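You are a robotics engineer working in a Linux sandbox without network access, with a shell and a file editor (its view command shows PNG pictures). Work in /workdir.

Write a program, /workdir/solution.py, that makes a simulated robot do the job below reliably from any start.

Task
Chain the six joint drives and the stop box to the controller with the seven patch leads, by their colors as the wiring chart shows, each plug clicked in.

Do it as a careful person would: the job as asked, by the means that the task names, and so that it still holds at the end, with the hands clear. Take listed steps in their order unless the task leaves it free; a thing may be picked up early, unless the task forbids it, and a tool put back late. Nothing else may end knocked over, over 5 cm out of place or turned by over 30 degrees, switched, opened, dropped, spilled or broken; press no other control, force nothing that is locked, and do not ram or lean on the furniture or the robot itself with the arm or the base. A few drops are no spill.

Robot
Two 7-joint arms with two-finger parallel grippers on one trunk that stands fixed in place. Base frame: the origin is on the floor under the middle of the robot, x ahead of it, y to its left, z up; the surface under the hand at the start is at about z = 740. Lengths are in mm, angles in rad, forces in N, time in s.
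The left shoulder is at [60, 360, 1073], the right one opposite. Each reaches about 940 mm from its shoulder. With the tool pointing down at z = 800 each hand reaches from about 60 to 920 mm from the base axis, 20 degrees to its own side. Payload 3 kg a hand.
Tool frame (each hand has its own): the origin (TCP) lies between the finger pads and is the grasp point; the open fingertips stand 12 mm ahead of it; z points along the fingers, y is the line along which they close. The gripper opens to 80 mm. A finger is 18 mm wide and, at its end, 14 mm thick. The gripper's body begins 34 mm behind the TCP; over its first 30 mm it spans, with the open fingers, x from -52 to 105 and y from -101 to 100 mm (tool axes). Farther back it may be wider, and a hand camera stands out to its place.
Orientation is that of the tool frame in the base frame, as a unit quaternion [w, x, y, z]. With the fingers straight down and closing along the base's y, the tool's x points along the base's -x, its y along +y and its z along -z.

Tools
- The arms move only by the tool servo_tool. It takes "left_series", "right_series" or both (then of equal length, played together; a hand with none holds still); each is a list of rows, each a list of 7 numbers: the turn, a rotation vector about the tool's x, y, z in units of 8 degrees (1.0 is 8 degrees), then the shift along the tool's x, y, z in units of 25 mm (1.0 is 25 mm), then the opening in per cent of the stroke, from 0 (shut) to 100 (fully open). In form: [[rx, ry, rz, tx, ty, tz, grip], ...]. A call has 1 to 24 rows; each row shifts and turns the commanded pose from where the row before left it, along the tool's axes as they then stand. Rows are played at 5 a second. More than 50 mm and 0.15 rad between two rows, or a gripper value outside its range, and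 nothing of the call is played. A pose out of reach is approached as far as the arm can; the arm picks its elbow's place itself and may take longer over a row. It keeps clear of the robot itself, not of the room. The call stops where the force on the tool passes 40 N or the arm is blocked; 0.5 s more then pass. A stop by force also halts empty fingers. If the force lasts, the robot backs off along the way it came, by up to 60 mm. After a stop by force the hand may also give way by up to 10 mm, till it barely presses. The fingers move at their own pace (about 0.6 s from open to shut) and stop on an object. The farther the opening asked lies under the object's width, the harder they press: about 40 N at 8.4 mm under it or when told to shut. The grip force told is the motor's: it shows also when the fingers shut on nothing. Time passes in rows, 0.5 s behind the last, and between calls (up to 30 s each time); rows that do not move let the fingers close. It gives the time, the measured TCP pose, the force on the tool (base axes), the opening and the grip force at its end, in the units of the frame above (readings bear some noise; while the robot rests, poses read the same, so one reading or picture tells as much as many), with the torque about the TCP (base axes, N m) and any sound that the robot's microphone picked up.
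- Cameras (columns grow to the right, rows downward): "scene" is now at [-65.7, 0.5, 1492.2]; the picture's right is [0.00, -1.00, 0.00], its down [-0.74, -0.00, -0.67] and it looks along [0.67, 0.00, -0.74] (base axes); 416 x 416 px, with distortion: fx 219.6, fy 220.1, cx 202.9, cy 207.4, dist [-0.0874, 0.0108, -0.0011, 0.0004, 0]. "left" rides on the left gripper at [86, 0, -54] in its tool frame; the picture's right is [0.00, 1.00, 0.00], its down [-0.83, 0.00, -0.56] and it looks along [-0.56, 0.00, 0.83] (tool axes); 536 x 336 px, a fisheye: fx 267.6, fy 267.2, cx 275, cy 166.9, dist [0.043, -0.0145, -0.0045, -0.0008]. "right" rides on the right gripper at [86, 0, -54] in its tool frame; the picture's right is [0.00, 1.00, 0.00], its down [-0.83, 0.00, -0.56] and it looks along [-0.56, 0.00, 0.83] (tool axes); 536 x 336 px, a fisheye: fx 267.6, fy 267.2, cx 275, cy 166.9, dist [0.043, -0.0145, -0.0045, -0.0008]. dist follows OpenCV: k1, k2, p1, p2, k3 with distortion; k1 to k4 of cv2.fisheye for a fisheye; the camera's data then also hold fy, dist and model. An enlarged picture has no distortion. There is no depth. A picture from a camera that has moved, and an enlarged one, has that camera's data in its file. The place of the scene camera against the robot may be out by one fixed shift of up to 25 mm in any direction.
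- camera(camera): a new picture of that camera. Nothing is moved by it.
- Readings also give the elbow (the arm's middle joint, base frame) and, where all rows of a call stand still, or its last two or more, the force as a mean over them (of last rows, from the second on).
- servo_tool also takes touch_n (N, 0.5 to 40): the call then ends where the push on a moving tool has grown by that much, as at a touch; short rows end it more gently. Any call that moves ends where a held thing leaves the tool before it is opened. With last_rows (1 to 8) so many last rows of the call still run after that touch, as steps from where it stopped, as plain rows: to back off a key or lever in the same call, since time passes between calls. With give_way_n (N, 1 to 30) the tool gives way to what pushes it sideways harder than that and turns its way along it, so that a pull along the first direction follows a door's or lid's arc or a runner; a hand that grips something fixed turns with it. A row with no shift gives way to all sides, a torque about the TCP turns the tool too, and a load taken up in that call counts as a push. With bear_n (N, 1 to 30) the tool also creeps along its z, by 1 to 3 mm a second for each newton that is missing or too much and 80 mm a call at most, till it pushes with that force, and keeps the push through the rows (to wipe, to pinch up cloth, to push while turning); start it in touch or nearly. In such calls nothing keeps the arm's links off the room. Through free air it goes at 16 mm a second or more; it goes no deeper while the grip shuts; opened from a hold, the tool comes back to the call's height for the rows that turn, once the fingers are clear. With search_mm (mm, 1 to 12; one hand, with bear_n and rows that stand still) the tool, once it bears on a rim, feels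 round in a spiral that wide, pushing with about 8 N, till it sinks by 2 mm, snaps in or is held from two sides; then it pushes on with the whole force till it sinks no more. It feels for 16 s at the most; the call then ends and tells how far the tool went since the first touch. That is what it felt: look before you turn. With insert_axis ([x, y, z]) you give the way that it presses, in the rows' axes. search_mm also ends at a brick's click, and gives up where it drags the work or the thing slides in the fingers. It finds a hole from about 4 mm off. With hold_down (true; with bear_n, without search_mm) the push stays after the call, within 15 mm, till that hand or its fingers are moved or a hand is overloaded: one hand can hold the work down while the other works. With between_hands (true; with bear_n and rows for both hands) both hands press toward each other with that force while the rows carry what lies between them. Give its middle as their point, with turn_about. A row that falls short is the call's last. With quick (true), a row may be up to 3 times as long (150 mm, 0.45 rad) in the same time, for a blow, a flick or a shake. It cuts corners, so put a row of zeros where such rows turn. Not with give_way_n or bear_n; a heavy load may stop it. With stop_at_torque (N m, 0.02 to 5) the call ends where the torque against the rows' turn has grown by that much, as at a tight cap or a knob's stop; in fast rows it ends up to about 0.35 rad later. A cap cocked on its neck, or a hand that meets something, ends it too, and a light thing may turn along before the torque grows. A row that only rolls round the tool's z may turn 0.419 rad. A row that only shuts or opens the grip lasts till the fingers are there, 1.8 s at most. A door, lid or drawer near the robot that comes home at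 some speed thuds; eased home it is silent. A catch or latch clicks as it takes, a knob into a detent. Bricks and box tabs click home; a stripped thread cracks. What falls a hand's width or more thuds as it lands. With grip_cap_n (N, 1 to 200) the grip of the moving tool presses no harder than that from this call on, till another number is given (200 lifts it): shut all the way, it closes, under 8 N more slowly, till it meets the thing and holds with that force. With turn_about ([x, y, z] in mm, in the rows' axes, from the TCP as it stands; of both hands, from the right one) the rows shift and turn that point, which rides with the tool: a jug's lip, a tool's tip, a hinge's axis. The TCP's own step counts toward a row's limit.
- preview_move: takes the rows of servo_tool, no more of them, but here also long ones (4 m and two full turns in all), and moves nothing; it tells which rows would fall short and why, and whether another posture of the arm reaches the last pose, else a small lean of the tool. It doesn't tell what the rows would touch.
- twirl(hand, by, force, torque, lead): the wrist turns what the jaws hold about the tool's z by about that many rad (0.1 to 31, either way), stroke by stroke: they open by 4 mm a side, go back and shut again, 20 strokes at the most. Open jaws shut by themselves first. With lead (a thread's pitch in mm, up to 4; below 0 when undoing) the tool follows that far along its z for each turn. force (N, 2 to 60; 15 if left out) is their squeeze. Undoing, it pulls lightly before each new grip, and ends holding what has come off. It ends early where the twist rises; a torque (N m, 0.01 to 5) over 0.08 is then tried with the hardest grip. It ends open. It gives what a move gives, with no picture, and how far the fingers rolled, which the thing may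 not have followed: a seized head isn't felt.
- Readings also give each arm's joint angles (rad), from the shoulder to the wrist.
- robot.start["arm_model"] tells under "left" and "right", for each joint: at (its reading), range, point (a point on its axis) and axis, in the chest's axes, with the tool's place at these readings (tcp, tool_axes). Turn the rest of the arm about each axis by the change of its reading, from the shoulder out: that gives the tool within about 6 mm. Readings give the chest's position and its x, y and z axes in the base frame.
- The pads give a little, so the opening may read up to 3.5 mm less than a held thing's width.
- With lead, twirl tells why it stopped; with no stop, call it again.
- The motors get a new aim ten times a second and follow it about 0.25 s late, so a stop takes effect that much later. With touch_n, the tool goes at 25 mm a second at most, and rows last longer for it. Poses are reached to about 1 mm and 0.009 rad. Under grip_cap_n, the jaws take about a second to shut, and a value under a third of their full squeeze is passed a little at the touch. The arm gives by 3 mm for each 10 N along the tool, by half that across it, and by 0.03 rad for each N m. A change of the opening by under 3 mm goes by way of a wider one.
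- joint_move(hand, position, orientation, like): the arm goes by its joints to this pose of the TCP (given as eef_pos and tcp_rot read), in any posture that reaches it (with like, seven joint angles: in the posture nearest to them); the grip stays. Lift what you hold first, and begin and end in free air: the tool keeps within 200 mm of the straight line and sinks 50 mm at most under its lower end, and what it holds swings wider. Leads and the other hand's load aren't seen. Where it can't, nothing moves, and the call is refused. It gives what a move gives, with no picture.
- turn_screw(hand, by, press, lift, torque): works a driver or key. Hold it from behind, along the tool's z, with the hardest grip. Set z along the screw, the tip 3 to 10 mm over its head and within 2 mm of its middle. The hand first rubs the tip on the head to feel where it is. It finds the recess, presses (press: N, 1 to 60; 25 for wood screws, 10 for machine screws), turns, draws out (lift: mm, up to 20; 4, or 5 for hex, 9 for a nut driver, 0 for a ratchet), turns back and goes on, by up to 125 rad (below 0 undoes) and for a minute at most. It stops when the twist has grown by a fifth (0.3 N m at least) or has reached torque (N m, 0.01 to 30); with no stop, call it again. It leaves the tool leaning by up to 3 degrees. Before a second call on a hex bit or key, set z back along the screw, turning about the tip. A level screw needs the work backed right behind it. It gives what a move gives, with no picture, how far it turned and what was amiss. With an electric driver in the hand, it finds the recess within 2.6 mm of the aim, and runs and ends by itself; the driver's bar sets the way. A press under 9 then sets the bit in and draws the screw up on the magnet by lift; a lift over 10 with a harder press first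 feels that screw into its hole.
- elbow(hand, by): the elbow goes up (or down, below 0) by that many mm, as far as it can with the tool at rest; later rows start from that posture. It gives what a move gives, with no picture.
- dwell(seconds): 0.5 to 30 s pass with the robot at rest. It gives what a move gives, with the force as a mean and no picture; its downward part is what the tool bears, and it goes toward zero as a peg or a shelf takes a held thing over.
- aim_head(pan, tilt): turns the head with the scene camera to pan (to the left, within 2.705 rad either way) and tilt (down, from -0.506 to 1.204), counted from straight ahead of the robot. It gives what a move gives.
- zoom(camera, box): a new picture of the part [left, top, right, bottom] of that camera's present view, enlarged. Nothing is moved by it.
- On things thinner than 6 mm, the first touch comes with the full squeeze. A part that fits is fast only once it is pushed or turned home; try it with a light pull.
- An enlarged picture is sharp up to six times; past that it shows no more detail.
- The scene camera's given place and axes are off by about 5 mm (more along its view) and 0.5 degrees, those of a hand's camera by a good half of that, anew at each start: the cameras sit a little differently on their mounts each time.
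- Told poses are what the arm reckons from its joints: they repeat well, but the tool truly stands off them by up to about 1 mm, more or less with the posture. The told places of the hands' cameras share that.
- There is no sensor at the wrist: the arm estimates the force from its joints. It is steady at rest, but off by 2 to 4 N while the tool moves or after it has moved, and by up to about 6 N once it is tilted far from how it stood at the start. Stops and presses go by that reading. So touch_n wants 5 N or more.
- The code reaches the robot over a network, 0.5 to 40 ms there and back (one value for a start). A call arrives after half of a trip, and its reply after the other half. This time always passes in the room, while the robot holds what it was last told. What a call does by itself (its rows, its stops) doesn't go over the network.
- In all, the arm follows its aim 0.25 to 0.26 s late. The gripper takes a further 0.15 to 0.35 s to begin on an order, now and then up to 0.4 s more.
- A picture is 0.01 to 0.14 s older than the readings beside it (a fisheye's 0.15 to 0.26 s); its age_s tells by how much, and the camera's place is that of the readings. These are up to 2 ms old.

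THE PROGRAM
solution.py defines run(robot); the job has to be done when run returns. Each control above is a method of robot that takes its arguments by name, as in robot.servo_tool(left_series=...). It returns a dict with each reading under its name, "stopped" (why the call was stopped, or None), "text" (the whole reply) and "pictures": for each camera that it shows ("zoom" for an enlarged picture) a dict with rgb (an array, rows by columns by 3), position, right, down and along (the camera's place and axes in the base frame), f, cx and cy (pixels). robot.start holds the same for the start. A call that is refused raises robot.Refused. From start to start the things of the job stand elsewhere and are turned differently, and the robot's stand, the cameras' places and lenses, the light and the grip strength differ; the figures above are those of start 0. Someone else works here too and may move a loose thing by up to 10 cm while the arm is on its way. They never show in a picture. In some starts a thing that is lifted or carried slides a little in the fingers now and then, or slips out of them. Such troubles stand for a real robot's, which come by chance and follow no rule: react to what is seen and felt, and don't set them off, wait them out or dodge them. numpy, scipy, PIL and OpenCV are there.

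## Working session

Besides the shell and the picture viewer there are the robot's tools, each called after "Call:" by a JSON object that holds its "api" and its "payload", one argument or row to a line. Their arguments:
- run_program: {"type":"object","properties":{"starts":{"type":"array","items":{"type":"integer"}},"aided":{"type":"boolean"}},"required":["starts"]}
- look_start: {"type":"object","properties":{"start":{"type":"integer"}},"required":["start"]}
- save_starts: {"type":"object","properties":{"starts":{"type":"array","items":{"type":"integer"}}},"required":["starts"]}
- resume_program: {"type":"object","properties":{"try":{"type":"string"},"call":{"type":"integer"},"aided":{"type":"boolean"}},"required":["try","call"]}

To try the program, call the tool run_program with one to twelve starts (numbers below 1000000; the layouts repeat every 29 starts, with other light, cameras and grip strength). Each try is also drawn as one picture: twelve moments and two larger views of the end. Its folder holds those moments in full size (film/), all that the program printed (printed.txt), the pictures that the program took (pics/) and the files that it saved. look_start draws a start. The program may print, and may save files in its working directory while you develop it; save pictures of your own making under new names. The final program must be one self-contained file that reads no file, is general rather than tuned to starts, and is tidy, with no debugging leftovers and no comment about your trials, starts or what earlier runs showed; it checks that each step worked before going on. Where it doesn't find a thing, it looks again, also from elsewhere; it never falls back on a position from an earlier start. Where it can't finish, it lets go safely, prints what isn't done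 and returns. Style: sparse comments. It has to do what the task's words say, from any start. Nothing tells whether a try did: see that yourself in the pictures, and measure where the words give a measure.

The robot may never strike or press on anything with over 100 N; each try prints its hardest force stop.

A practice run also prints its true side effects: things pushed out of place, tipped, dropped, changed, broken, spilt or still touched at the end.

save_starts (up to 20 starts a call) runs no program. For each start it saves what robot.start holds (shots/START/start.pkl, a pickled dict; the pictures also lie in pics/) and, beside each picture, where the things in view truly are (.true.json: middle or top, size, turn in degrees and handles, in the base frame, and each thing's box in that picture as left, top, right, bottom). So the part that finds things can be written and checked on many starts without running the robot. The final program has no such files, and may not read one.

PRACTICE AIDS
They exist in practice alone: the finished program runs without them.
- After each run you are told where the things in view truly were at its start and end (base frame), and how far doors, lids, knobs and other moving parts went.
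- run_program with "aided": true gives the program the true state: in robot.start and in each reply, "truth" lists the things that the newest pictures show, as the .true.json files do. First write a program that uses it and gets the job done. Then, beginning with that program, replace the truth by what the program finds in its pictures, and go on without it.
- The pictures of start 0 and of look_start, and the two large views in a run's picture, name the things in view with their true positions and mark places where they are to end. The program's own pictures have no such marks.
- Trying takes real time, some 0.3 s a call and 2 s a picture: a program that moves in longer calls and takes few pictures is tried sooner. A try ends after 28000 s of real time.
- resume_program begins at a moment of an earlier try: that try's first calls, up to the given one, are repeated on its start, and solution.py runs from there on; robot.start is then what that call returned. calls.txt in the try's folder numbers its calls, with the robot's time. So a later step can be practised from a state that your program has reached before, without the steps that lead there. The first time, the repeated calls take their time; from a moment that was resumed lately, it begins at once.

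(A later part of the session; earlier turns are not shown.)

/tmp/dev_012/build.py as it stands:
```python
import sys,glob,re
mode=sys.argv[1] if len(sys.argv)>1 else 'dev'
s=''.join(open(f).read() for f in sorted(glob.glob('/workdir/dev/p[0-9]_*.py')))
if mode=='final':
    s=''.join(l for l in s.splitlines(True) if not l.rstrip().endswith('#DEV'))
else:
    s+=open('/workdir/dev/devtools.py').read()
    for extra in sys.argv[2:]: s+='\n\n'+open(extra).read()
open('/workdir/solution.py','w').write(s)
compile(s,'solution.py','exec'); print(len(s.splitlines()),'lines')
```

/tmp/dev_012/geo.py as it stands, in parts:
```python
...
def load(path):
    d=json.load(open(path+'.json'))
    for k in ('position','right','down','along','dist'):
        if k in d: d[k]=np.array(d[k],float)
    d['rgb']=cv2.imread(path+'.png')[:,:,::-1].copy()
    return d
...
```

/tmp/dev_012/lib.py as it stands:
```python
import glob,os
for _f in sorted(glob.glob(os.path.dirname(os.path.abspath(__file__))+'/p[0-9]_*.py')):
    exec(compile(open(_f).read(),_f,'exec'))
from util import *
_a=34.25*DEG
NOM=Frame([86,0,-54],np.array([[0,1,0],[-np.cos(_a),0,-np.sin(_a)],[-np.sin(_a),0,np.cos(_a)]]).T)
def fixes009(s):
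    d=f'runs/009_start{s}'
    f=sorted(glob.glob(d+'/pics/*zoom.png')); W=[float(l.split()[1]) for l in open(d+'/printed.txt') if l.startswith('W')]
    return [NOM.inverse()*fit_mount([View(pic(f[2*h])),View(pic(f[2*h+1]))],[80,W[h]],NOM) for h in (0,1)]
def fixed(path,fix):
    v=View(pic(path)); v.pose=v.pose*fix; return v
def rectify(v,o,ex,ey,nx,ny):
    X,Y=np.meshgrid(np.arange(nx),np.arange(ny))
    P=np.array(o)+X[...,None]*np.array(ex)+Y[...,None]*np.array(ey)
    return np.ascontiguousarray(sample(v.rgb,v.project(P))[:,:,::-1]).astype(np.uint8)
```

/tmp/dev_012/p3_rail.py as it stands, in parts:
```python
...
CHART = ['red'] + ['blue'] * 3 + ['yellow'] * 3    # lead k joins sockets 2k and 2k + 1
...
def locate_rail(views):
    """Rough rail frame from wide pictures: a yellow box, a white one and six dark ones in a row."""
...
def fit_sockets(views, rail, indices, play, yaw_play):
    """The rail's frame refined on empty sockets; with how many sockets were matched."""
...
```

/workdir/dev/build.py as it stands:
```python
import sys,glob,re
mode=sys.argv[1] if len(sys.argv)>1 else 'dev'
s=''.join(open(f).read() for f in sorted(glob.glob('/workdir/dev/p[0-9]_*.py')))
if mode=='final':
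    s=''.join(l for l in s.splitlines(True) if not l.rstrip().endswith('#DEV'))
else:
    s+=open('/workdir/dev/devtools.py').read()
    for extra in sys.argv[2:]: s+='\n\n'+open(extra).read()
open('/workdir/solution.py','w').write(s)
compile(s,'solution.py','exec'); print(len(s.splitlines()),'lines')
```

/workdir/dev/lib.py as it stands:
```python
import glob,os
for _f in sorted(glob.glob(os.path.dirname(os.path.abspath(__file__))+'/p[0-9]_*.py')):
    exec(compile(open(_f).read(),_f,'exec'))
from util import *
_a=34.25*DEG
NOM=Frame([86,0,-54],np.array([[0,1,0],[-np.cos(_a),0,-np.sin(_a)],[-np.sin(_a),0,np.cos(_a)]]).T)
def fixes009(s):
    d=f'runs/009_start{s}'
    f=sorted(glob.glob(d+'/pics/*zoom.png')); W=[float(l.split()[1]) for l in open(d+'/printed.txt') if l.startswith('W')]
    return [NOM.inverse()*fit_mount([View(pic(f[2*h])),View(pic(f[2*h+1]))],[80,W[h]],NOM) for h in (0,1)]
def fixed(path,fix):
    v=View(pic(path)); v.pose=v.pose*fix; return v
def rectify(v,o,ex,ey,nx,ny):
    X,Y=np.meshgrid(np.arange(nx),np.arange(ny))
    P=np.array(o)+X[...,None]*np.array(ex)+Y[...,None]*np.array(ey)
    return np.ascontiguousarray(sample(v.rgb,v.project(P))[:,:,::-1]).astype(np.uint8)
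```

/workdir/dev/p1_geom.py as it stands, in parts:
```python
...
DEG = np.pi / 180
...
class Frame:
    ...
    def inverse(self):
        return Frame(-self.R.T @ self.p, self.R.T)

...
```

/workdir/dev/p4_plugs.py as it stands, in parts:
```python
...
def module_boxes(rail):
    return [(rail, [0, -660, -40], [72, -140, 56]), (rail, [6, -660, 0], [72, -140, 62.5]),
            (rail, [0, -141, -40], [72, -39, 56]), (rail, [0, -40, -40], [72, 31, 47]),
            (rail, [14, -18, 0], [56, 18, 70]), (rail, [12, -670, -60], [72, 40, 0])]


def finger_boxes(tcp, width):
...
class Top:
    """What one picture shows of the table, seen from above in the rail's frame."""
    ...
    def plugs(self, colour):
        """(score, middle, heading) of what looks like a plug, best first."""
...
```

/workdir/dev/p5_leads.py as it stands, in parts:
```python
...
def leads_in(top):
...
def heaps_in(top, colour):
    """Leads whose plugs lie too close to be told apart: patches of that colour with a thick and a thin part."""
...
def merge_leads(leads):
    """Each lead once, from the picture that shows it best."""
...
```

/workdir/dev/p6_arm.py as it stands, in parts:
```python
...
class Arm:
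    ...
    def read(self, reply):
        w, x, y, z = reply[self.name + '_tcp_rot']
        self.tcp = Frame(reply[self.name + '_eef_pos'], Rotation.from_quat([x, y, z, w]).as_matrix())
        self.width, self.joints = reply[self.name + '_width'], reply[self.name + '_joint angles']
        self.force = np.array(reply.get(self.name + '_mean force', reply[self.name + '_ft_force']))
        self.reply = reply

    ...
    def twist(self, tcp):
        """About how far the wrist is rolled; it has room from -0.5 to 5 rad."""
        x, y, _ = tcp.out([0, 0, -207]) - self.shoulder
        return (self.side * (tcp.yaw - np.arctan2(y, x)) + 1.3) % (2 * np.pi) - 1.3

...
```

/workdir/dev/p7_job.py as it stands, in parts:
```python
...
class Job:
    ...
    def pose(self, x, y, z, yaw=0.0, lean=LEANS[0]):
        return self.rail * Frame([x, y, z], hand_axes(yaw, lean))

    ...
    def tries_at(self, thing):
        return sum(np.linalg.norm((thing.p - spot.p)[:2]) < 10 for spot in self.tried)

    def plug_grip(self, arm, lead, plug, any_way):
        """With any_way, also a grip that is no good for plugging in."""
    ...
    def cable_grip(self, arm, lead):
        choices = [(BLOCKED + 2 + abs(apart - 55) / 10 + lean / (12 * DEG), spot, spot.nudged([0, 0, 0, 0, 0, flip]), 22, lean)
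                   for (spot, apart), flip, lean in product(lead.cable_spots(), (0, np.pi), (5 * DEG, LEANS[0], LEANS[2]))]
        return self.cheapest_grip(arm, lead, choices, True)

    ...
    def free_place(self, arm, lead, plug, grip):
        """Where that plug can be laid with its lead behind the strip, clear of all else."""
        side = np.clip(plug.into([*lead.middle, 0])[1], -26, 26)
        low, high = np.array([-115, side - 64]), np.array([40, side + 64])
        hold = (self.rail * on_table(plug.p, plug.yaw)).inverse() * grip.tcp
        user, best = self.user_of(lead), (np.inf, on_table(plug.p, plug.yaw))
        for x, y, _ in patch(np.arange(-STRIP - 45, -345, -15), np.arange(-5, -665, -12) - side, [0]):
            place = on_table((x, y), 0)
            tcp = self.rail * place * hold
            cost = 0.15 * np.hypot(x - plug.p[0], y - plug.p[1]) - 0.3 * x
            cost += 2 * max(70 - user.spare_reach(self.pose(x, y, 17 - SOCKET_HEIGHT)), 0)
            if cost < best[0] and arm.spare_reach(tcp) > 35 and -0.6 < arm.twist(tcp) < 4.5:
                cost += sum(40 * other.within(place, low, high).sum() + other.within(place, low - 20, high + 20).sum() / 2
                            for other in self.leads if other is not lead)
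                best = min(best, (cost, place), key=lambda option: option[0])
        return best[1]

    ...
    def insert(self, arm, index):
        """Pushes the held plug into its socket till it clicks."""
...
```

```bash
cd /workdir; python3 - <<'E'
p='/workdir/dev/p7_job.py'; s=open(p).read()
s=s.replace("cost = 0.15 * np.hypot(x - plug.p[0], y - plug.p[1]) - 0.3 * x\n","cost = 0.15 * np.hypot(x - plug.p[0], y - plug.p[1]) - 0.3 * x + 30 * self.tries_at(place)\n")
open(p,'w').write(s)
E
python3 dev/build.py dev
cat > /tmp/t.py <<'E'
import sys,time; sys.path.insert(0,'dev')
from lib import *
note=print
s=24
fx=fixes009(s); d=f'runs/009_start{s}/pics/'
vs=[fixed(glob.glob(d+'008_left.png')[0],fx[0]),fixed(glob.glob(d+'013_right.png')[0],fx[1])]
rail,sc=locate_rail(vs); rail,m=fit_sockets(vs,rail,list(range(15)),8,0.02)
leads=[]
for v,f in zip(vs,fx):
    tcp=v.pose*f.inverse()*NOM.inverse()
    top=Top(v,rail,module_boxes(rail)+finger_boxes(tcp,80),[-500,-830],[0,210])
    L=leads_in(top); leads+=L
    print([(l.colour,len(l.plugs),l.tidy,l.plugs[0].p[:2].round(),round(l.plugs[0].yaw/DEG)) for l in L])
    for c in set(CHART):
        print('  heaps',[(l.colour,len(l.cable),l.plugs[0].p[:2].round(),round(l.plugs[0].yaw/DEG)) for l in heaps_in(top,c)])
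import pickle
class R: start=pickle.load(open('shots/24/start.pkl','rb'))
job=Job(R); job.rail=rail; job.leads=merge_leads(leads)+list(heaps_in(top,'blue'))
job.leads=merge_leads(job.leads)
for l in job.leads:
    t0=time.time()
    for arm in job.arms:
        for g in ([job.plug_grip(arm,l,p,True) for p in l.plugs if not l.heap]+[job.cable_grip(arm,l)]):
            if g: print(l.colour,arm.name,round(g.cost,1),g.tcp.p.round(),round(g.tcp.yaw/DEG),g.on_cable,round(arm.twist(g.tcp),2), job.free_place(arm,l,l.plugs[0],g).p[:2] if g.on_cable else '')
    print(round(time.time()-t0,1))
E
python3 /tmp/t.py
```

```text
1379 lines
[('blue', 2, np.True_, array([-59., -96.]), 3), ('blue', 2, np.True_, array([ -72., -425.]), 28), ('red', 1, False, array([-168., -300.]), 19), ('yellow', 2, np.True_, array([-108., -522.]), 28), ('yellow', 2, np.True_, array([ -98., -208.]), 12)]
  heaps [('red', 38, array([-170., -301.]), 21)]
  heaps [('yellow', 124, array([ -97., -546.]), 25), ('yellow', 161, array([ -95., -235.]), 10)]
  heaps [('blue', 119, array([ -60., -450.]), 24), ('blue', 107, array([ -61., -117.]), 9)]
[('blue', 2, np.True_, array([ -70., -422.]), 32), ('blue', 2, np.False_, array([-123., -699.]), -34), ('red', 1, False, array([-150., -332.]), 31), ('red', 1, False, array([-168., -297.]), 25), ('yellow', 2, np.True_, array([-106., -519.]), 32), ('yellow', 1, False, array([ -88., -255.]), 16)]
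  heaps [('red', 29, array([-170., -298.]), 24)]
  heaps [('yellow', 92, array([ -97., -540.]), 34), ('yellow', 31, array([ -91., -256.]), 18)]
  heaps [('blue', 54, array([ -47., -466.]), 26)]
yellow left 20.0 [ 634. -157.  761.] 32 False 1.39 
yellow left 7.0 [ 658. -201.  757.] 13 False 1.1 
yellow left 22.9 [ 586. -186.  753.] 29 True 1.34 [-215.   -519.62]
yellow right 20.0 [ 634. -157.  761.] 32 False -0.25 
yellow right 0.1 [ 658. -201.  757.] 33 False -0.36 
yellow right 22.9 [ 586. -186.  753.] 29 True -0.2 [-215.   -519.62]
0.3
blue left 2.0 [683. 267. 757.] 2 False 0.23 
blue left 2.0 [683. 217. 757.] 1 False 0.3 
blue left 22.9 [627. 213. 753.] 4 True 0.33 [-185.   -100.61]
blue right 4.0 [683. 217. 757.] 1 False 0.84 
blue right 24.3 [627. 213. 755.] 4 True 0.79 [-185.   -100.61]
0.1
yellow left 0.0 [643. 154. 757.] 11 False 0.61 
yellow left 0.0 [653. 105. 757.] 11 False 0.66 
yellow left 22.9 [587. 146. 753.] 9 True 0.56 [-230.   -172.03]
yellow right 0.0 [643. 154. 757.] 11 False 0.58 
yellow right 0.0 [653. 105. 757.] 11 False 0.53 
yellow right 22.9 [587. 146. 753.] 9 True 0.62 [-230.   -172.03]
0.2
blue left 0.0 [670. -61. 757.] 32 False 1.26 
blue left 4.0 [ 695. -104.  757.] 31 False 1.34 
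blue left 22.9 [621. -89. 753.] 27 True 1.17 [-185.   -424.65]
blue right 0.0 [670. -61. 757.] 32 False -0.11 
blue right 4.0 [ 695. -104.  757.] 31 False -0.19 
blue right 22.9 [621. -89. 753.] 27 True -0.02 [-185.   -424.65]
0.2
blue left 5.0 [ 546. -287.  757.] -26 False 0.53 
blue left 26.1 [ 572. -300.  755.] -33 True 0.38 [-260.   -634.21]
blue right 20.0 [ 616. -335.  761.] -34 False 0.74 
blue right 2.0 [ 546. -287.  757.] 154 False 3.66 
blue right 23.8 [ 587. -310.  753.] -34 True 0.7 [-260.   -634.21]
0.3
red left 23.0 [568.  61. 761.] 19 False 0.97 
red left 22.9 [518.  46. 753.] 21 True 0.99 [-215.   -459.72]
red right 23.0 [568.  61. 761.] 19 False 0.4 
red right 22.9 [518.  46. 753.] 21 True 0.38 [-215.   -459.72]
0.2
red left 3.5 [591.  30. 757.] 21 False 1.03 
red left 22.8 [545.  -1. 753.] 33 True 1.25 [-215.  -436.5]
red right 3.5 [591.  30. 757.] 21 False 0.3 
red right 22.8 [545.  -1. 753.] 33 True 0.06 [-215.  -436.5]
0.2
```

Call:
{"api": "run_program", "payload": {
  "starts": [24,35,36,46,52,56,31,32,34,37,38,39],
  "aided": true
}}

```text
start 24: the program ran to its end; ended at 591 s after 424 calls; force stops 1, the hardest at 40 N; side effects: none; picture: runs/013_start24/film.png
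truly, at the start (base frame, mm): red patch lead middle [522.0, 17.0, 743.0]; red plug middle [576.0, 63.0, 747.0], turned -70.0 degrees; red plug middle [594.0, 28.0, 747.0], turned -63.0 degrees; blue patch lead middle [615.0, 240.0, 743.0]; blue plug middle [684.0, 266.0, 747.0], turned -89.0 degrees; blue plug middle [685.0, 216.0, 747.0], turned -89.0 degrees; blue patch lead middle [624.0, -117.0, 743.0]; blue plug middle [672.0, -62.0, 747.0], turned -61.0 degrees; blue plug middle [697.0, -105.0, 747.0], turned -61.0 degrees; blue patch lead middle [568.0, -297.0, 763.0]; blue plug middle [631.0, -327.0, 754.0], turned 156.0 degrees; blue plug middle [619.0, -340.0, 749.0], turned -35.0 degrees; yellow patch lead middle [519.0, 320.0, 743.0]; yellow plug middle [581.0, 360.0, 747.0], turned -78.0 degrees; yellow plug middle [592.0, 311.0, 747.0], turned -78.0 degrees; yellow patch lead middle [582.0, 116.0, 743.0]
truly, at the end (base frame, mm): red patch lead middle [661.0, 328.0, 788.0]; red plug middle [730.0, 362.0, 792.0], turned -90.0 degrees; red plug middle [730.0, 295.0, 793.0], turned -90.0 degrees; blue patch lead middle [661.0, 133.0, 788.0]; blue plug middle [730.0, 156.0, 792.0], turned -90.0 degrees; blue plug middle [730.0, 110.0, 793.0], turned -90.0 degrees; blue patch lead middle [661.0, 223.0, 788.0]; blue plug middle [730.0, 249.0, 792.0], turned -90.0 degrees; blue plug middle [730.0, 196.0, 793.0], turned -90.0 degrees; blue patch lead middle [661.0, 47.0, 787.0]; blue plug middle [730.0, 70.0, 792.0], turned -90.0 degrees; blue plug middle [730.0, 24.0, 793.0], turned -90.0 degrees; yellow patch lead middle [660.0, -211.0, 787.0]; yellow plug middle [730.0, -188.0, 792.0], turned -90.0 degrees; yellow plug middle [730.0, -234.0, 792.0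], turned -91.0 degrees; yellow patch lead middle [660.0, -125.0, 788.0]
All seven leads are clicked in.

start 35: the program ran to its end; ended at 529 s after 420 calls; force stops 0; side effects: none; picture: runs/013_start35/film.png
truly, at the start (base frame, mm): red patch lead middle [647.0, -122.0, 752.0]; red plug middle [707.0, -82.0, 747.0], turned -75.0 degrees; red plug middle [719.0, -130.0, 747.0], turned -75.0 degrees; blue patch lead middle [676.0, 63.0, 743.0]; blue plug middle [743.0, 93.0, 747.0], turned -85.0 degrees; blue plug middle [747.0, 43.0, 747.0], turned -85.0 degrees; blue patch lead middle [678.0, -259.0, 743.0]; blue plug middle [747.0, -233.0, 747.0], turned -89.0 degrees; blue plug middle [748.0, -283.0, 747.0], turned -89.0 degrees; blue patch lead middle [647.0, -390.0, 743.0]; blue plug middle [721.0, -391.0, 747.0], turned -110.0 degrees; blue plug middle [703.0, -438.0, 747.0], turned -110.0 degrees; yellow patch lead middle [666.0, 164.0, 743.0]; yellow plug middle [731.0, 201.0, 747.0], turned -81.0 degrees; yellow plug middle [739.0, 151.0, 747.0], turned -81.0 degrees; yellow patch lead middle [547.0, -85.0, 743.0]
truly, at the end (base frame, mm): red patch lead middle [712.0, 179.0, 794.0]; red plug middle [780.0, 212.0, 791.0], turned -90.0 degrees; red plug middle [780.0, 145.0, 793.0], turned -90.0 degrees; blue patch lead middle [711.0, 73.0, 788.0]; blue plug middle [780.0, 99.0, 792.0], turned -90.0 degrees; blue plug middle [780.0, 46.0, 793.0], turned -90.0 degrees; blue patch lead middle [710.0, -103.0, 788.0]; blue plug middle [780.0, -80.0, 792.0], turned -90.0 degrees; blue plug middle [780.0, -126.0, 793.0], turned -90.0 degrees; blue patch lead middle [710.0, -17.0, 788.0]; blue plug middle [780.0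, 6.0, 792.0], turned -89.0 degrees; blue plug middle [780.0, -40.0, 793.0], turned -90.0 degrees; yellow patch lead middle [710.0, -189.0, 787.0]; yellow plug middle [780.0, -166.0, 792.0], turned -90.0 degrees; yellow plug middle [780.0, -212.0, 793.0], turned -90.0 degrees; yellow patch lead middle [710.0, -275.0, 787.0]
Not done (the right hand did not arrive (out of reach)). The plugs could not all be checked.

start 36: the program ran to its end; ended at 539 s after 400 calls; force stops 0; side effects: none; picture: runs/013_start36/film.png
truly, at the start (base frame, mm): red patch lead middle [677.0, -222.0, 743.0]; red plug middle [733.0, -175.0, 747.0], turned -70.0 degrees; red plug middle [750.0, -222.0, 747.0], turned -70.0 degrees; blue patch lead middle [584.0, 61.0, 743.0]; blue plug middle [652.0, 89.0, 747.0], turned -87.0 degrees; blue plug middle [655.0, 39.0, 747.0], turned -87.0 degrees; blue patch lead middle [602.0, -235.0, 743.0]; blue plug middle [674.0, -217.0, 747.0], turned -95.0 degrees; blue plug middle [669.0, -266.0, 747.0], turned -95.0 degrees; blue patch lead middle [668.0, -500.0, 743.0]; blue plug middle [724.0, -453.0, 747.0], turned -70.0 degrees; blue plug middle [742.0, -500.0, 747.0], turned -70.0 degrees; yellow patch lead middle [694.0, 70.0, 744.0]; yellow plug middle [741.0, 66.0, 747.0], turned -89.0 degrees; yellow plug middle [742.0, 16.0, 747.0], turned -89.0 degrees; yellow patch lead middle [616.0, -127.0, 743.0]
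truly, at the end (base frame, mm): red patch lead middle [711.0, 128.0, 786.0]; red plug middle [780.0, 162.0, 792.0], turned -89.0 degrees; red plug middle [780.0, 95.0, 792.0], turned -90.0 degrees; blue patch lead middle [711.0, 23.0, 788.0]; blue plug middle [780.0, 49.0, 792.0], turned -90.0 degrees; blue plug middle [780.0, -4.0, 793.0], turned -90.0 degrees; blue patch lead middle [711.0, -152.0, 787.0]; blue plug middle [780.0, -130.0, 792.0], turned -90.0 degrees; blue plug middle [780.0, -176.0, 792.0], turned -90.0 degrees; blue patch lead middle [711.0, -66.0, 788.0]; blue plug middle [780.0, -44.0, 792.0], turned -90.0 degrees; blue plug middle [780.0, -89.0, 793.0], turned -90.0 degrees; yellow patch lead middle [732.0, -381.0, 792.0]; yellow plug middle [780.0, -388.0, 792.0], turned -90.0 degrees; yellow plug middle [780.0, -434.0, 792.0], turned -90.0 degrees; yellow patch lead middle [710.0, -325.0, 785.0]
All seven leads are clicked in.

start 46: the program ran to its end; ended at 545 s after 426 calls; force stops 0; side effects: none; picture: runs/013_start46/film.png
truly, at the start (base frame, mm): red patch lead middle [543.0, -84.0, 743.0]; red plug middle [615.0, -66.0, 747.0], turned -96.0 degrees; red plug middle [609.0, -116.0, 747.0], turned -96.0 degrees; blue patch lead middle [494.0, 88.0, 743.0]; blue plug middle [554.0, 131.0, 747.0], turned -74.0 degrees; blue plug middle [568.0, 83.0, 747.0], turned -74.0 degrees; blue patch lead middle [638.0, -134.0, 745.0]; blue plug middle [690.0, -78.0, 747.0], turned -83.0 degrees; blue plug middle [696.0, -128.0, 747.0], turned -83.0 degrees; blue patch lead middle [597.0, -389.0, 743.0]; blue plug middle [665.0, -360.0, 747.0], turned -87.0 degrees; blue plug middle [668.0, -410.0,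 747.0], turned -87.0 degrees; yellow patch lead middle [604.0, 129.0, 743.0]; yellow plug middle [657.0, 143.0, 747.0], turned -75.0 degrees; yellow plug middle [670.0, 94.0, 747.0], turned -75.0 degrees; yellow patch lead middle [587.0, -7.0, 743.0]
truly, at the end (base frame, mm): red patch lead middle [661.0, 178.0, 788.0]; red plug middle [730.0, 212.0, 792.0], turned -90.0 degrees; red plug middle [730.0, 145.0, 793.0], turned -90.0 degrees; blue patch lead middle [660.0, -103.0, 788.0]; blue plug middle [730.0, -80.0, 792.0], turned -89.0 degrees; blue plug middle [730.0, -126.0, 793.0], turned -90.0 degrees; blue patch lead middle [669.0, 50.0, 788.0]; blue plug middle [730.0, 99.0, 792.0], turned -91.0 degrees; blue plug middle [730.0, 46.0, 792.0], turned -88.0 degrees; blue patch lead middle [661.0, -16.0, 788.0]; blue plug middle [730.0, 6.0, 792.0], turned -90.0 degrees; blue plug middle [730.0, -39.0, 793.0], turned -91.0 degrees; yellow patch lead middle [675.0, -249.0, 791.0]; yellow plug middle [730.0, -252.0, 792.0], turned -90.0 degrees; yellow plug middle [730.0, -297.0, 792.0], turned -90.0 degrees; yellow patch lead middle [660.0, -189.0, 785.0]
Not done (the right hand did not arrive (out of reach)). The plugs could not all be checked.

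start 52: the program ran to its end; ended at 603 s after 479 calls; force stops 0; side effects: none; picture: runs/013_start52/film.png
truly, at the start (base frame, mm): red patch lead middle [625.0, -6.0, 743.0]; red plug middle [697.0, 12.0, 747.0], turned -96.0 degrees; red plug middle [691.0, -38.0, 747.0], turned -96.0 degrees; blue patch lead middle [524.0, 192.0, 743.0]; blue plug middle [593.0, 216.0, 747.0], turned -91.0 degrees; blue plug middle [593.0, 166.0, 747.0], turned -91.0 degrees; blue patch lead middle [608.0, -111.0, 743.0]; blue plug middle [676.0, -82.0, 747.0], turned -87.0 degrees; blue plug middle [678.0, -132.0, 747.0], turned -87.0 degrees; blue patch lead middle [496.0, -308.0, 743.0]; blue plug middle [565.0, -283.0, 747.0], turned -90.0 degrees; blue plug middle [565.0, -333.0, 747.0], turned -90.0 degrees; yellow patch lead middle [623.0, 275.0, 743.0]; yellow plug middle [697.0, 282.0, 747.0], turned -105.0 degrees; yellow plug middle [684.0, 234.0, 747.0], turned -105.0 degrees; yellow patch lead middle [613.0, 149.0, 745.0]
truly, at the end (base frame, mm): red patch lead middle [661.0, 279.0, 788.0]; red plug middle [730.0, 312.0, 792.0], turned -90.0 degrees; red plug middle [730.0, 245.0, 793.0], turned -90.0 degrees; blue patch lead middle [661.0, 84.0, 788.0]; blue plug middle [730.0, 106.0, 792.0], turned -90.0 degrees; blue plug middle [730.0, 60.0, 793.0], turned -90.0 degrees; blue patch lead middle [661.0, 173.0, 787.0]; blue plug middle [730.0, 199.0, 792.0], turned -90.0 degrees; blue plug middle [730.0, 146.0, 793.0], turned -90.0 degrees; blue patch lead middle [661.0, -3.0, 788.0]; blue plug middle [730.0, 20.0, 792.0], turned -90.0 degrees; blue plug middle [730.0, -26.0, 793.0], turned -90.0 degrees; yellow patch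 lead middle [660.0, -175.0, 787.0]; yellow plug middle [730.0, -152.0, 792.0], turned -90.0 degrees; yellow plug middle [730.0, -198.0, 792.0], turned -90.0 degrees; yellow patch lead middle [669.0, -284.0, 790.0]
Not done (the right hand did not arrive (out of reach)). The plugs could not all be checked.

start 56: the program ran to its end; ended at 562 s after 406 calls; force stops 0; side effects: none; picture: runs/013_start56/film.png
truly, at the start (base frame, mm): red patch lead middle [622.0, 76.0, 743.0]; red plug middle [694.0, 102.0, 747.0], turned -97.0 degrees; red plug middle [688.0, 52.0, 747.0], turned -97.0 degrees; blue patch lead middle [524.0, 268.0, 743.0]; blue plug middle [596.0, 282.0, 747.0], turned -99.0 degrees; blue plug middle [589.0, 232.0, 747.0], turned -99.0 degrees; blue patch lead middle [513.0, -50.0, 743.0]; blue plug middle [579.0, -16.0, 747.0], turned -82.0 degrees; blue plug middle [585.0, -65.0, 747.0], turned -82.0 degrees; blue patch lead middle [577.0, -214.0, 745.0]; blue plug middle [647.0, -229.0, 748.0], turned -122.0 degrees; blue plug middle [626.0, -269.0, 747.0], turned -118.0 degrees; yellow patch lead middle [526.0, 391.0, 743.0]; yellow plug middle [600.0, 384.0, 747.0], turned -116.0 degrees; yellow plug middle [578.0, 339.0, 747.0], turned -116.0 degrees; yellow patch lead middle [549.0, 140.0, 743.0]
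truly, at the end (base frame, mm): red patch lead middle [662.0, 321.0, 787.0]; red plug middle [730.0, 362.0, 792.0], turned -90.0 degrees; red plug middle [730.0, 295.0, 792.0], turned -90.0 degrees; blue patch lead middle [661.0, 47.0, 788.0]; blue plug middle [730.0, 70.0, 792.0], turned -90.0 degrees; blue plug middle [730.0, 24.0, 793.0], turned -90.0 degrees; blue patch lead middle [661.0, 222.0, 788.0]; blue plug middle [730.0, 249.0, 792.0], turned -90.0 degrees; blue plug middle [730.0, 196.0, 793.0], turned -90.0 degrees; blue patch lead middle [661.0, 133.0, 786.0]; blue plug middle [730.0, 156.0, 792.0], turned -90.0 degrees; blue plug middle [730.0, 110.0, 793.0], turned -90.0 degrees; yellow patch lead middle [660.0, -39.0, 788.0]; yellow plug middle [730.0, -16.0, 792.0], turned -90.0 degrees; yellow plug middle [730.0, -62.0, 793.0], turned -90.0 degrees; yellow patch lead middle [660.0, -211.0, 787.0]
All seven leads are clicked in.

start 31: the program ran to its end; ended at 572 s after 419 calls; force stops 0; side effects: none; picture: runs/013_start31/film.png
truly, at the start (base frame, mm): red patch lead middle [600.0, -41.0, 743.0]; red plug middle [668.0, -14.0, 747.0], turned -89.0 degrees; red plug middle [670.0, -64.0, 747.0], turned -88.0 degrees; blue patch lead middle [603.0, 174.0, 743.0]; blue plug middle [676.0, 165.0, 747.0], turned -117.0 degrees; blue plug middle [654.0, 120.0, 747.0], turned -116.0 degrees; blue patch lead middle [572.0, -133.0, 744.0]; blue plug middle [645.0, -122.0, 747.0], turned -101.0 degrees; blue plug middle [635.0, -171.0, 747.0], turned -101.0 degrees; blue patch lead middle [624.0, -306.0, 743.0]; blue plug middle [697.0, -318.0, 747.0], turned -119.0 degrees; blue plug middle [672.0, -362.0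, 747.0], turned -119.0 degrees; yellow patch lead middle [658.0, 258.0, 743.0]; yellow plug middle [731.0, 276.0, 747.0], turned -96.0 degrees; yellow plug middle [725.0, 226.0, 747.0], turned -96.0 degrees; yellow patch lead middle [677.0, 21.0, 743.0]
truly, at the end (base frame, mm): red patch lead middle [711.0, 229.0, 788.0]; red plug middle [780.0, 262.0, 792.0], turned -89.0 degrees; red plug middle [780.0, 196.0, 793.0], turned -90.0 degrees; blue patch lead middle [711.0, 123.0, 787.0]; blue plug middle [780.0, 149.0, 792.0], turned -90.0 degrees; blue plug middle [780.0, 96.0, 792.0], turned -90.0 degrees; blue patch lead middle [710.0, -52.0, 788.0]; blue plug middle [780.0, -30.0, 792.0], turned -90.0 degrees; blue plug middle [780.0, -76.0, 793.0], turned -90.0 degrees; blue patch lead middle [710.0, 33.0, 788.0]; blue plug middle [780.0, 56.0, 792.0], turned -89.0 degrees; blue plug middle [780.0, 11.0, 793.0], turned -90.0 degrees; yellow patch lead middle [710.0, -139.0, 788.0]; yellow plug middle [780.0, -116.0, 792.0], turned -90.0 degrees; yellow plug middle [780.0, -162.0, 793.0], turned -90.0 degrees; yellow patch lead middle [712.0, -214.0, 788.0]
All seven leads are clicked in.

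start 32: the program ran to its end; ended at 539 s after 422 calls; force stops 0; side effects: none; picture: runs/013_start32/film.png
truly, at the start (base frame, mm): red patch lead middle [629.0, -150.0, 743.0]; red plug middle [693.0, -135.0, 747.0], turned -84.0 degrees; red plug middle [698.0, -185.0, 747.0], turned -84.0 degrees; blue patch lead middle [633.0, -6.0, 743.0]; blue plug middle [704.0, 11.0, 747.0], turned -96.0 degrees; blue plug middle [699.0, -39.0, 747.0], turned -96.0 degrees; blue patch lead middle [523.0, -206.0, 743.0]; blue plug middle [590.0, -174.0, 747.0], turned -85.0 degrees; blue plug middle [595.0, -224.0, 747.0], turned -85.0 degrees; blue patch lead middle [569.0, -376.0, 743.0]; blue plug middle [641.0, -362.0, 747.0], turned -98.0 degrees; blue plug middle [633.0, -411.0, 747.0], turned -98.0 degrees; yellow patch lead middle [543.0, 199.0, 743.0]; yellow plug middle [606.0, 237.0, 747.0], turned -79.0 degrees; yellow plug middle [616.0, 188.0, 747.0], turned -79.0 degrees; yellow patch lead middle [633.0, 85.0, 743.0]
truly, at the end (base frame, mm): red patch lead middle [664.0, 192.0, 788.0]; red plug middle [730.0, 212.0, 792.0], turned -90.0 degrees; red plug middle [730.0, 145.0, 792.0], turned -90.0 degrees; blue patch lead middle [661.0, 72.0, 788.0]; blue plug middle [730.0, 99.0, 792.0], turned -90.0 degrees; blue plug middle [730.0, 46.0, 793.0], turned -90.0 degrees; blue patch lead middle [661.0, -102.0, 787.0]; blue plug middle [730.0, -80.0, 792.0], turned -90.0 degrees; blue plug middle [730.0, -126.0, 793.0], turned -90.0 degrees; blue patch lead middle [660.0, -17.0, 788.0]; blue plug middle [730.0, 6.0, 792.0], turned -90.0 degrees; blue plug middle [730.0, -40.0, 793.0], turned -90.0 degrees; yellow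 patch lead middle [660.0, -189.0, 788.0]; yellow plug middle [730.0, -166.0, 792.0], turned -90.0 degrees; yellow plug middle [730.0, -212.0, 793.0], turned -90.0 degrees; yellow patch lead middle [660.0, -275.0, 788.0]
Not done (the right hand did not arrive (out of reach)). The plugs could not all be checked.

start 34: the program ran to its end; ended at 580 s after 425 calls; force stops 0; side effects: none; picture: runs/013_start34/film.png
truly, at the start (base frame, mm): red patch lead middle [590.0, -96.0, 743.0]; red plug middle [662.0, -79.0, 747.0], turned -96.0 degrees; red plug middle [656.0, -128.0, 747.0], turned -96.0 degrees; blue patch lead middle [677.0, 129.0, 743.0]; blue plug middle [750.0, 138.0, 747.0], turned -103.0 degrees; blue plug middle [739.0, 90.0, 747.0], turned -102.0 degrees; blue patch lead middle [590.0, -196.0, 743.0]; blue plug middle [661.0, -174.0, 747.0], turned -93.0 degrees; blue plug middle [658.0, -224.0, 747.0], turned -93.0 degrees; blue patch lead middle [661.0, -382.0, 743.0]; blue plug middle [730.0, -406.0, 747.0], turned -128.0 degrees; blue plug middle [699.0, -445.0, 747.0], turned -128.0 degrees; yellow patch lead middle [577.0, 220.0, 743.0]; yellow plug middle [651.0, 214.0, 747.0], turned -115.0 degrees; yellow plug middle [629.0, 168.0, 747.0], turned -114.0 degrees; yellow patch lead middle [597.0, 14.0, 743.0]
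truly, at the end (base frame, mm): red patch lead middle [711.0, 178.0, 787.0]; red plug middle [780.0, 212.0, 792.0], turned -89.0 degrees; red plug middle [780.0, 145.0, 792.0], turned -91.0 degrees; blue patch lead middle [710.0, -17.0, 788.0]; blue plug middle [780.0, 6.0, 792.0], turned -89.0 degrees; blue plug middle [780.0, -40.0, 793.0], turned -90.0 degrees; blue patch lead middle [710.0, 73.0, 788.0]; blue plug middle [780.0, 99.0, 792.0], turned -90.0 degrees; blue plug middle [780.0, 46.0, 793.0], turned -90.0 degrees; blue patch lead middle [711.0, -102.0, 788.0]; blue plug middle [780.0, -80.0, 792.0], turned -90.0 degrees; blue plug middle [780.0, -126.0, 793.0], turned -90.0 degrees; yellow patch lead middle [710.0, -189.0, 788.0]; yellow plug middle [780.0, -166.0, 792.0], turned -90.0 degrees; yellow plug middle [780.0, -212.0, 793.0], turned -90.0 degrees; yellow patch lead middle [710.0, -276.0, 786.0]
All seven leads are clicked in.

start 37: the program ran to its end; ended at 604 s after 479 calls; force stops 0; side effects: none; picture: runs/013_start37/film.png
truly, at the start (base frame, mm): red patch lead middle [607.0, -53.0, 743.0]; red plug middle [673.0, -20.0, 747.0], turned -83.0 degrees; red plug middle [679.0, -69.0, 747.0], turned -83.0 degrees; blue patch lead middle [619.0, 148.0, 743.0]; blue plug middle [685.0, 182.0, 747.0], turned -82.0 degrees; blue plug middle [691.0, 132.0, 747.0], turned -82.0 degrees; blue patch lead middle [578.0, -127.0, 743.0]; blue plug middle [651.0, -118.0, 747.0], turned -103.0 degrees; blue plug middle [640.0, -167.0, 747.0], turned -103.0 degrees; blue patch lead middle [538.0, -374.0, 743.0]; blue plug middle [590.0, -321.0, 747.0], turned -64.0 degrees; blue plug middle [611.0, -367.0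, 747.0], turned -64.0 degrees; yellow patch lead middle [609.0, 285.0, 743.0]; yellow plug middle [682.0, 295.0, 747.0], turned -102.0 degrees; yellow plug middle [672.0, 247.0, 747.0], turned -102.0 degrees; yellow patch lead middle [525.0, 62.0, 743.0]
truly, at the end (base frame, mm): red patch lead middle [661.0, 229.0, 787.0]; red plug middle [730.0, 262.0, 792.0], turned -89.0 degrees; red plug middle [730.0, 195.0, 792.0], turned -90.0 degrees; blue patch lead middle [661.0, 33.0, 788.0]; blue plug middle [730.0, 56.0, 792.0], turned -89.0 degrees; blue plug middle [730.0, 10.0, 793.0], turned -90.0 degrees; blue patch lead middle [661.0, 123.0, 788.0]; blue plug middle [730.0, 149.0, 792.0], turned -90.0 degrees; blue plug middle [730.0, 96.0, 792.0], turned -90.0 degrees; blue patch lead middle [660.0, -52.0, 787.0]; blue plug middle [730.0, -30.0, 792.0], turned -90.0 degrees; blue plug middle [730.0, -76.0, 793.0], turned -90.0 degrees; yellow patch lead middle [660.0, -225.0, 788.0]; yellow plug middle [730.0, -202.0, 792.0], turned -90.0 degrees; yellow plug middle [730.0, -248.0, 793.0], turned -90.0 degrees; yellow patch lead middle [660.0, -311.0, 787.0]
Not done (the right hand did not arrive (out of reach)). The plugs could not all be checked.

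start 38: the program ran to its end; ended at 521 s after 383 calls; force stops 0; side effects: none; picture: runs/013_start38/film.png
truly, at the start (base frame, mm): red patch lead middle [634.0, -75.0, 743.0]; red plug middle [704.0, -44.0, 747.0], turned -96.0 degrees; red plug middle [699.0, -94.0, 747.0], turned -96.0 degrees; blue patch lead middle [623.0, 84.0, 743.0]; blue plug middle [695.0, 67.0, 747.0], turned -123.0 degrees; blue plug middle [668.0, 25.0, 747.0], turned -123.0 degrees; blue patch lead middle [628.0, -266.0, 743.0]; blue plug middle [692.0, -230.0, 747.0], turned -80.0 degrees; blue plug middle [700.0, -279.0, 747.0], turned -80.0 degrees; blue patch lead middle [623.0, -430.0, 743.0]; blue plug middle [693.0, -454.0, 747.0], turned -129.0 degrees; blue plug middle [662.0, -493.0, 747.0], turned -129.0 degrees; yellow patch lead middle [544.0, 187.0, 743.0]; yellow plug middle [616.0, 205.0, 747.0], turned -96.0 degrees; yellow plug middle [610.0, 155.0, 747.0], turned -96.0 degrees; yellow patch lead middle [525.0, -49.0, 743.0]
truly, at the end (base frame, mm): red patch lead middle [663.0, 118.0, 787.0]; red plug middle [730.0, 162.0, 792.0], turned -90.0 degrees; red plug middle [730.0, 95.0, 792.0], turned -90.0 degrees; blue patch lead middle [661.0, 23.0, 787.0]; blue plug middle [730.0, 49.0, 792.0], turned -90.0 degrees; blue plug middle [730.0, -4.0, 792.0], turned -90.0 degrees; blue patch lead middle [661.0, -153.0, 788.0]; blue plug middle [730.0, -130.0, 792.0], turned -89.0 degrees; blue plug middle [730.0, -176.0, 793.0], turned -90.0 degrees; blue patch lead middle [660.0, -66.0, 788.0]; blue plug middle [730.0, -44.0, 792.0], turned -90.0 degrees; blue plug middle [730.0, -90.0, 793.0], turned -90.0 degrees; yellow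 patch lead middle [661.0, -411.0, 788.0]; yellow plug middle [730.0, -388.0, 792.0], turned -90.0 degrees; yellow plug middle [730.0, -434.0, 792.0], turned -90.0 degrees; yellow patch lead middle [660.0, -326.0, 788.0]
All seven leads are clicked in.

start 39: the program ran to its end; ended at 705 s after 510 calls; force stops 0; side effects: none; picture: runs/013_start39/film.png
truly, at the start (base frame, mm): red patch lead middle [680.0, -85.0, 743.0]; red plug middle [753.0, -74.0, 747.0], turned -102.0 degrees; red plug middle [742.0, -123.0, 747.0], turned -102.0 degrees; blue patch lead middle [647.0, 66.0, 743.0]; blue plug middle [717.0, 88.0, 747.0], turned -92.0 degrees; blue plug middle [716.0, 38.0, 747.0], turned -92.0 degrees; blue patch lead middle [598.0, -259.0, 743.0]; blue plug middle [665.0, -229.0, 747.0], turned -86.0 degrees; blue plug middle [669.0, -279.0, 747.0], turned -86.0 degrees; blue patch lead middle [644.0, -455.0, 743.0]; blue plug middle [705.0, -414.0, 747.0], turned -75.0 degrees; blue plug middle [717.0, -462.0, 747.0], turned -75.0 degrees; yellow patch lead middle [676.0, 165.0, 743.0]; yellow plug middle [727.0, 219.0, 747.0], turned -64.0 degrees; yellow plug middle [749.0, 175.0, 747.0], turned -63.0 degrees; yellow patch lead middle [574.0, -32.0, 743.0]
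truly, at the end (base frame, mm): red patch lead middle [711.0, 128.0, 787.0]; red plug middle [780.0, 162.0, 792.0], turned -90.0 degrees; red plug middle [780.0, 95.0, 793.0], turned -90.0 degrees; blue patch lead middle [711.0, -153.0, 788.0]; blue plug middle [780.0, -130.0, 792.0], turned -90.0 degrees; blue plug middle [780.0, -176.0, 793.0], turned -90.0 degrees; blue patch lead middle [711.0, 23.0, 787.0]; blue plug middle [780.0, 49.0, 792.0], turned -90.0 degrees; blue plug middle [780.0, -4.0, 792.0], turned -90.0 degrees; blue patch lead middle [710.0, -67.0, 788.0]; blue plug middle [780.0, -44.0, 792.0], turned -89.0 degrees; blue plug middle [780.0, -90.0, 793.0], turned -90.0 degrees; yellow patch lead middle [710.0, -411.0, 787.0]; yellow plug middle [780.0, -388.0, 792.0], turned -91.0 degrees; yellow plug middle [780.0, -434.0, 793.0], turned -90.0 degrees; yellow patch lead middle [710.0, -325.0, 788.0]
All seven leads are clicked in.
```

```bash
cd /workdir; cat > dev/tr.sh <<'E'
#!/bin/bash
# usage: tr.sh batch  -> odd events per run, repeated lines folded
for d in runs/$1_start*; do echo "== $d $(tail -1 $d/printed.txt | cut -c1-60) parks $(grep -c PARK $d/log.txt)"
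grep -E "TROUBLE|STOP|NOCLICK|NOT HOME|SHIFT|UNTWIST|PREVIEW|cable [0-9]|refused" $d/log.txt | sed -E 's/ +/ /g; s/\[ /[/g; s/([0-9])\.[0-9]+/\1/g; s/the commanded pose.*th \[/[/; s/stopped in row [0-9]+ \([a-z]+ hand\)//' | cut -c1-${W:-130} | awk '{k=$0; sub(/^\[[0-9]+\]/,"",k); if(k!=p) print; p=k}' | head -${N:-10}; done
E
chmod +x dev/tr.sh; dev/tr.sh 013
```

```text
== runs/013_start24 All seven leads are clicked in. parks 5
[301] PARK blue right [-162 -671 -45. ] 149 cable 23
[309] right STOP : the force on the tool passed its limit at 40 N (the readings are from after the stop); the commanded pose is no
[459] right STOP : the held thing left the tool; the commanded pose is now the measured one [513 253 868] [2 -1. 3] w 0 
[459] TROUBLE the right hand did not arrive (: the held thing left the tool; the commanded pose is now the measured one)
== runs/013_start31 All seven leads are clicked in. parks 6
[239] PREVIEW left hand would fall short: row 4, 5 (row 4: joint 3, 7 at its end (1 is at the shoulder); short by 27 mm and 0 rad;
[244] left UNTWIST [522 168 1127] [0 -0 -0. 2 -0 0 -2] None
== runs/013_start32 Not done (the right hand did not arrive (out of reach)). The parks 4
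[219] PREVIEW left hand would fall short: row 4, 5 (row 4: joint 3, 7 at its end (1 is at the shoulder); short by 30 mm and 0 rad;
[226] left UNTWIST [473 116 1127] [0 -0 0 2 -0 0 -2] None
[511] TROUBLE the right hand did not arrive (out of reach)
[511] PREVIEW right hand would fall short: row 1, 2, 3, 4, 5 (row 1: the arm would meet the other arm; short by 85 mm and 0 rad; a
[512] TROUBLE the right hand did not arrive (out of reach)
[512] PREVIEW right hand would fall short: row 1, 2, 3, 4, 5 (row 1: the arm would meet the other arm; short by 86 mm and 0 rad; a
[514] TROUBLE the right hand did not arrive (out of reach)
[514] PREVIEW right hand would fall short: row 1, 2, 3, 4, 5 (row 1: the arm would meet the other arm; short by 85 mm and 0 rad; a
[515] TROUBLE the right hand did not arrive (out of reach)
[515] PREVIEW right hand would fall short: row 1, 2, 3, 4, 5 (row 1: the arm would meet the other arm; short by 85 mm and 0 rad; a
== runs/013_start34 All seven leads are clicked in. parks 5
[60] left STOP : the held thing left the tool; the commanded pose is now the measured one [722 140 875] [-3. 1 1] w 0 
[60] TROUBLE the left hand did not arrive (: the held thing left the tool; the commanded pose is now the measured one)
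[236] PREVIEW left hand would fall short: row 4, 5 (row 4: joint 3, 7 at its end (1 is at the shoulder); short by 23 mm and 0 rad;
[241] left UNTWIST [522 117 1127] [0 -0 0 2 -0 0 -2] None
[249] TROUBLE the plug sits badly in the fingers
[344] PREVIEW right hand would fall short: row 4 (row 4: joint 3, 7 at its end (1 is at the shoulder); short by 57 mm and 0 rad; a
[351] right UNTWIST [520 -291 1126] [0 -0 -0 2 -0 0 -2] None
== runs/013_start35 Not done (the right hand did not arrive (out of reach)). The parks 4
[220] PREVIEW left hand would fall short: row 4, 5 (row 4: joint 3, 7 at its end (1 is at the shoulder); short by 28 mm and 0 rad;
[226] left UNTWIST [522 116 1127] [0 -0 0 2 -0 0 -2] None
[503] TROUBLE the right hand did not arrive (out of reach)
[503] PREVIEW right hand would fall short: row 1, 2, 3, 4 (row 1: the arm would meet the other arm; short by 84 mm and 0 rad; anot
[504] TROUBLE the right hand did not arrive (out of reach)
[504] PREVIEW right hand would fall short: row 1, 2, 3, 4 (row 1: the arm would meet the other arm; short by 85 mm and 0 rad; anot
[505] TROUBLE the right hand did not arrive (out of reach)
[505] PREVIEW right hand would fall short: row 1, 2, 3, 4 (row 1: the arm would meet the other arm; short by 85 mm and 0 rad; anot
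[507] TROUBLE the right hand did not arrive (out of reach)
[507] PREVIEW right hand would fall short: row 1, 2, 3, 4 (row 1: the arm would meet the other arm; short by 85 mm and 0 rad; anot
== runs/013_start36 All seven leads are clicked in. parks 5
[103] PREVIEW left hand would fall short: row 4 (row 4: the arm is stretched; short by 4 mm and 0 rad; another posture of the arm 
[105] left UNTWIST [522 68 1126] [0 -0 0 2 -0 0 -2] None
== runs/013_start37 Not done (the right hand did not arrive (out of reach)). The parks 3
[226] PREVIEW left hand would fall short: row 4, 5 (row 4: joint 3, 7 at its end (1 is at the shoulder); short by 27 mm and 0 rad;
[231] left UNTWIST [472. 166 1127. ] [0 -0 0 2 -0 0 -2] None
[234] PREVIEW right hand would fall short: row 4, 5 (row 4: joint 1 at its end (1 is at the shoulder); short by 4 mm and 0 rad; an
[236] right UNTWIST [585 -323. 992] [1 -0 -1 2 -0 0 -3] None
[242] TROUBLE the right hand did not arrive (out of reach)
[277] TROUBLE the plug sits badly in the fingers
[520] right STOP : the held thing left the tool; the commanded pose is now the measured one [496 -219 892. ] [0 1 -0] w 0 
[520] TROUBLE the right hand did not arrive (: the held thing left the tool; the commanded pose is now the measured one)
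[578] TROUBLE the right hand did not arrive (out of reach)
[578] PREVIEW right hand would fall short: row 1 (row 1: the arm would meet the other arm; short by 41 mm and 0 rad; another postu
== runs/013_start38 All seven leads are clicked in. parks 3
[170] TROUBLE the right hand did not arrive (out of reach)
[170] PREVIEW right hand would fall short: row 5 (row 5: joint 6 at its end (1 is at the shoulder); short by 76 mm and 0 rad; anot
[174] right UNTWIST [593 -230 992] [0 0 -0 2 0 -0 -3] None
== runs/013_start39 All seven leads are clicked in. parks 7
[279] TROUBLE the right hand did not arrive (out of reach)
== runs/013_start46 Not done (the right hand did not arrive (out of reach)). The parks 4
[517] TROUBLE the right hand did not arrive (out of reach)
[517] PREVIEW right hand would fall short: row 1, 2, 3, 4, 5 (row 1: the arm would meet the other arm; short by 85 mm and 0 rad; a
[518] TROUBLE the right hand did not arrive (out of reach)
[518] PREVIEW right hand would fall short: row 1, 2, 3, 4, 5 (row 1: the arm would meet the other arm; short by 85 mm and 0 rad; a
[520] TROUBLE the right hand did not arrive (out of reach)
[520] PREVIEW right hand would fall short: row 1, 2, 3, 4, 5 (row 1: the arm would meet the other arm; short by 85 mm and 0 rad; a
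[521] TROUBLE the right hand did not arrive (out of reach)
[521] PREVIEW right hand would fall short: row 1, 2, 3, 4, 5 (row 1: the arm would meet the other arm; short by 85 mm and 0 rad; a
[523] TROUBLE the right hand did not arrive (out of reach)
[523] PREVIEW right hand would fall short: row 1, 2, 3, 4, 5 (row 1: the arm would meet the other arm; short by 85 mm and 0 rad; a
== runs/013_start52 Not done (the right hand did not arrive (out of reach)). The parks 4
[227] PREVIEW left hand would fall short: row 2, 3, 4, 5 (row 2: joint 5, 6 at its end (1 is at the shoulder); short by 10 mm and 
[229] swing refused it found no way there; nothing moved
[230] TROUBLE the left hand did not arrive (out of reach)
[239] PREVIEW left hand would fall short: row 2, 3, 4 (row 2: joint 5, 6 at its end (1 is at the shoulder); short by 61 mm and 0 r
[245] left UNTWIST [525 261 974] [0 -0 -0 2 -0 0 -2] None
[529] TROUBLE the right hand did not arrive (out of reach)
[578] PREVIEW right hand would fall short: row 1, 2 (row 1: the arm would meet the other arm; short by 85 mm and 0 rad; another po
[579] TROUBLE the right hand did not arrive (out of reach)
[579] PREVIEW right hand would fall short: row 1, 2 (row 1: the arm would meet the other arm; short by 85 mm and 0 rad; another po
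[580] TROUBLE the right hand did not arrive (out of reach)
== runs/013_start56 All seven leads are clicked in. parks 5
[147] PREVIEW left hand would fall short: row 4, 5 (row 4: joint 1 at its end (1 is at the shoulder); short by 40 mm and 0 rad; an
[152] left UNTWIST [592 161 990] [0 0 -0 2 -0 0 -2] None
[289] left STOP : the held thing left the tool; the commanded pose is now the measured one [540 286 879] [-1 -1 1] w 0 
[289] TROUBLE the left hand did not arrive (: the held thing left the tool; the commanded pose is now the measured one)
[355] TROUBLE the yellow lead is no longer where it was
[361] PARK yellow left [-171. -422 -45. ] 132 cable 24
```

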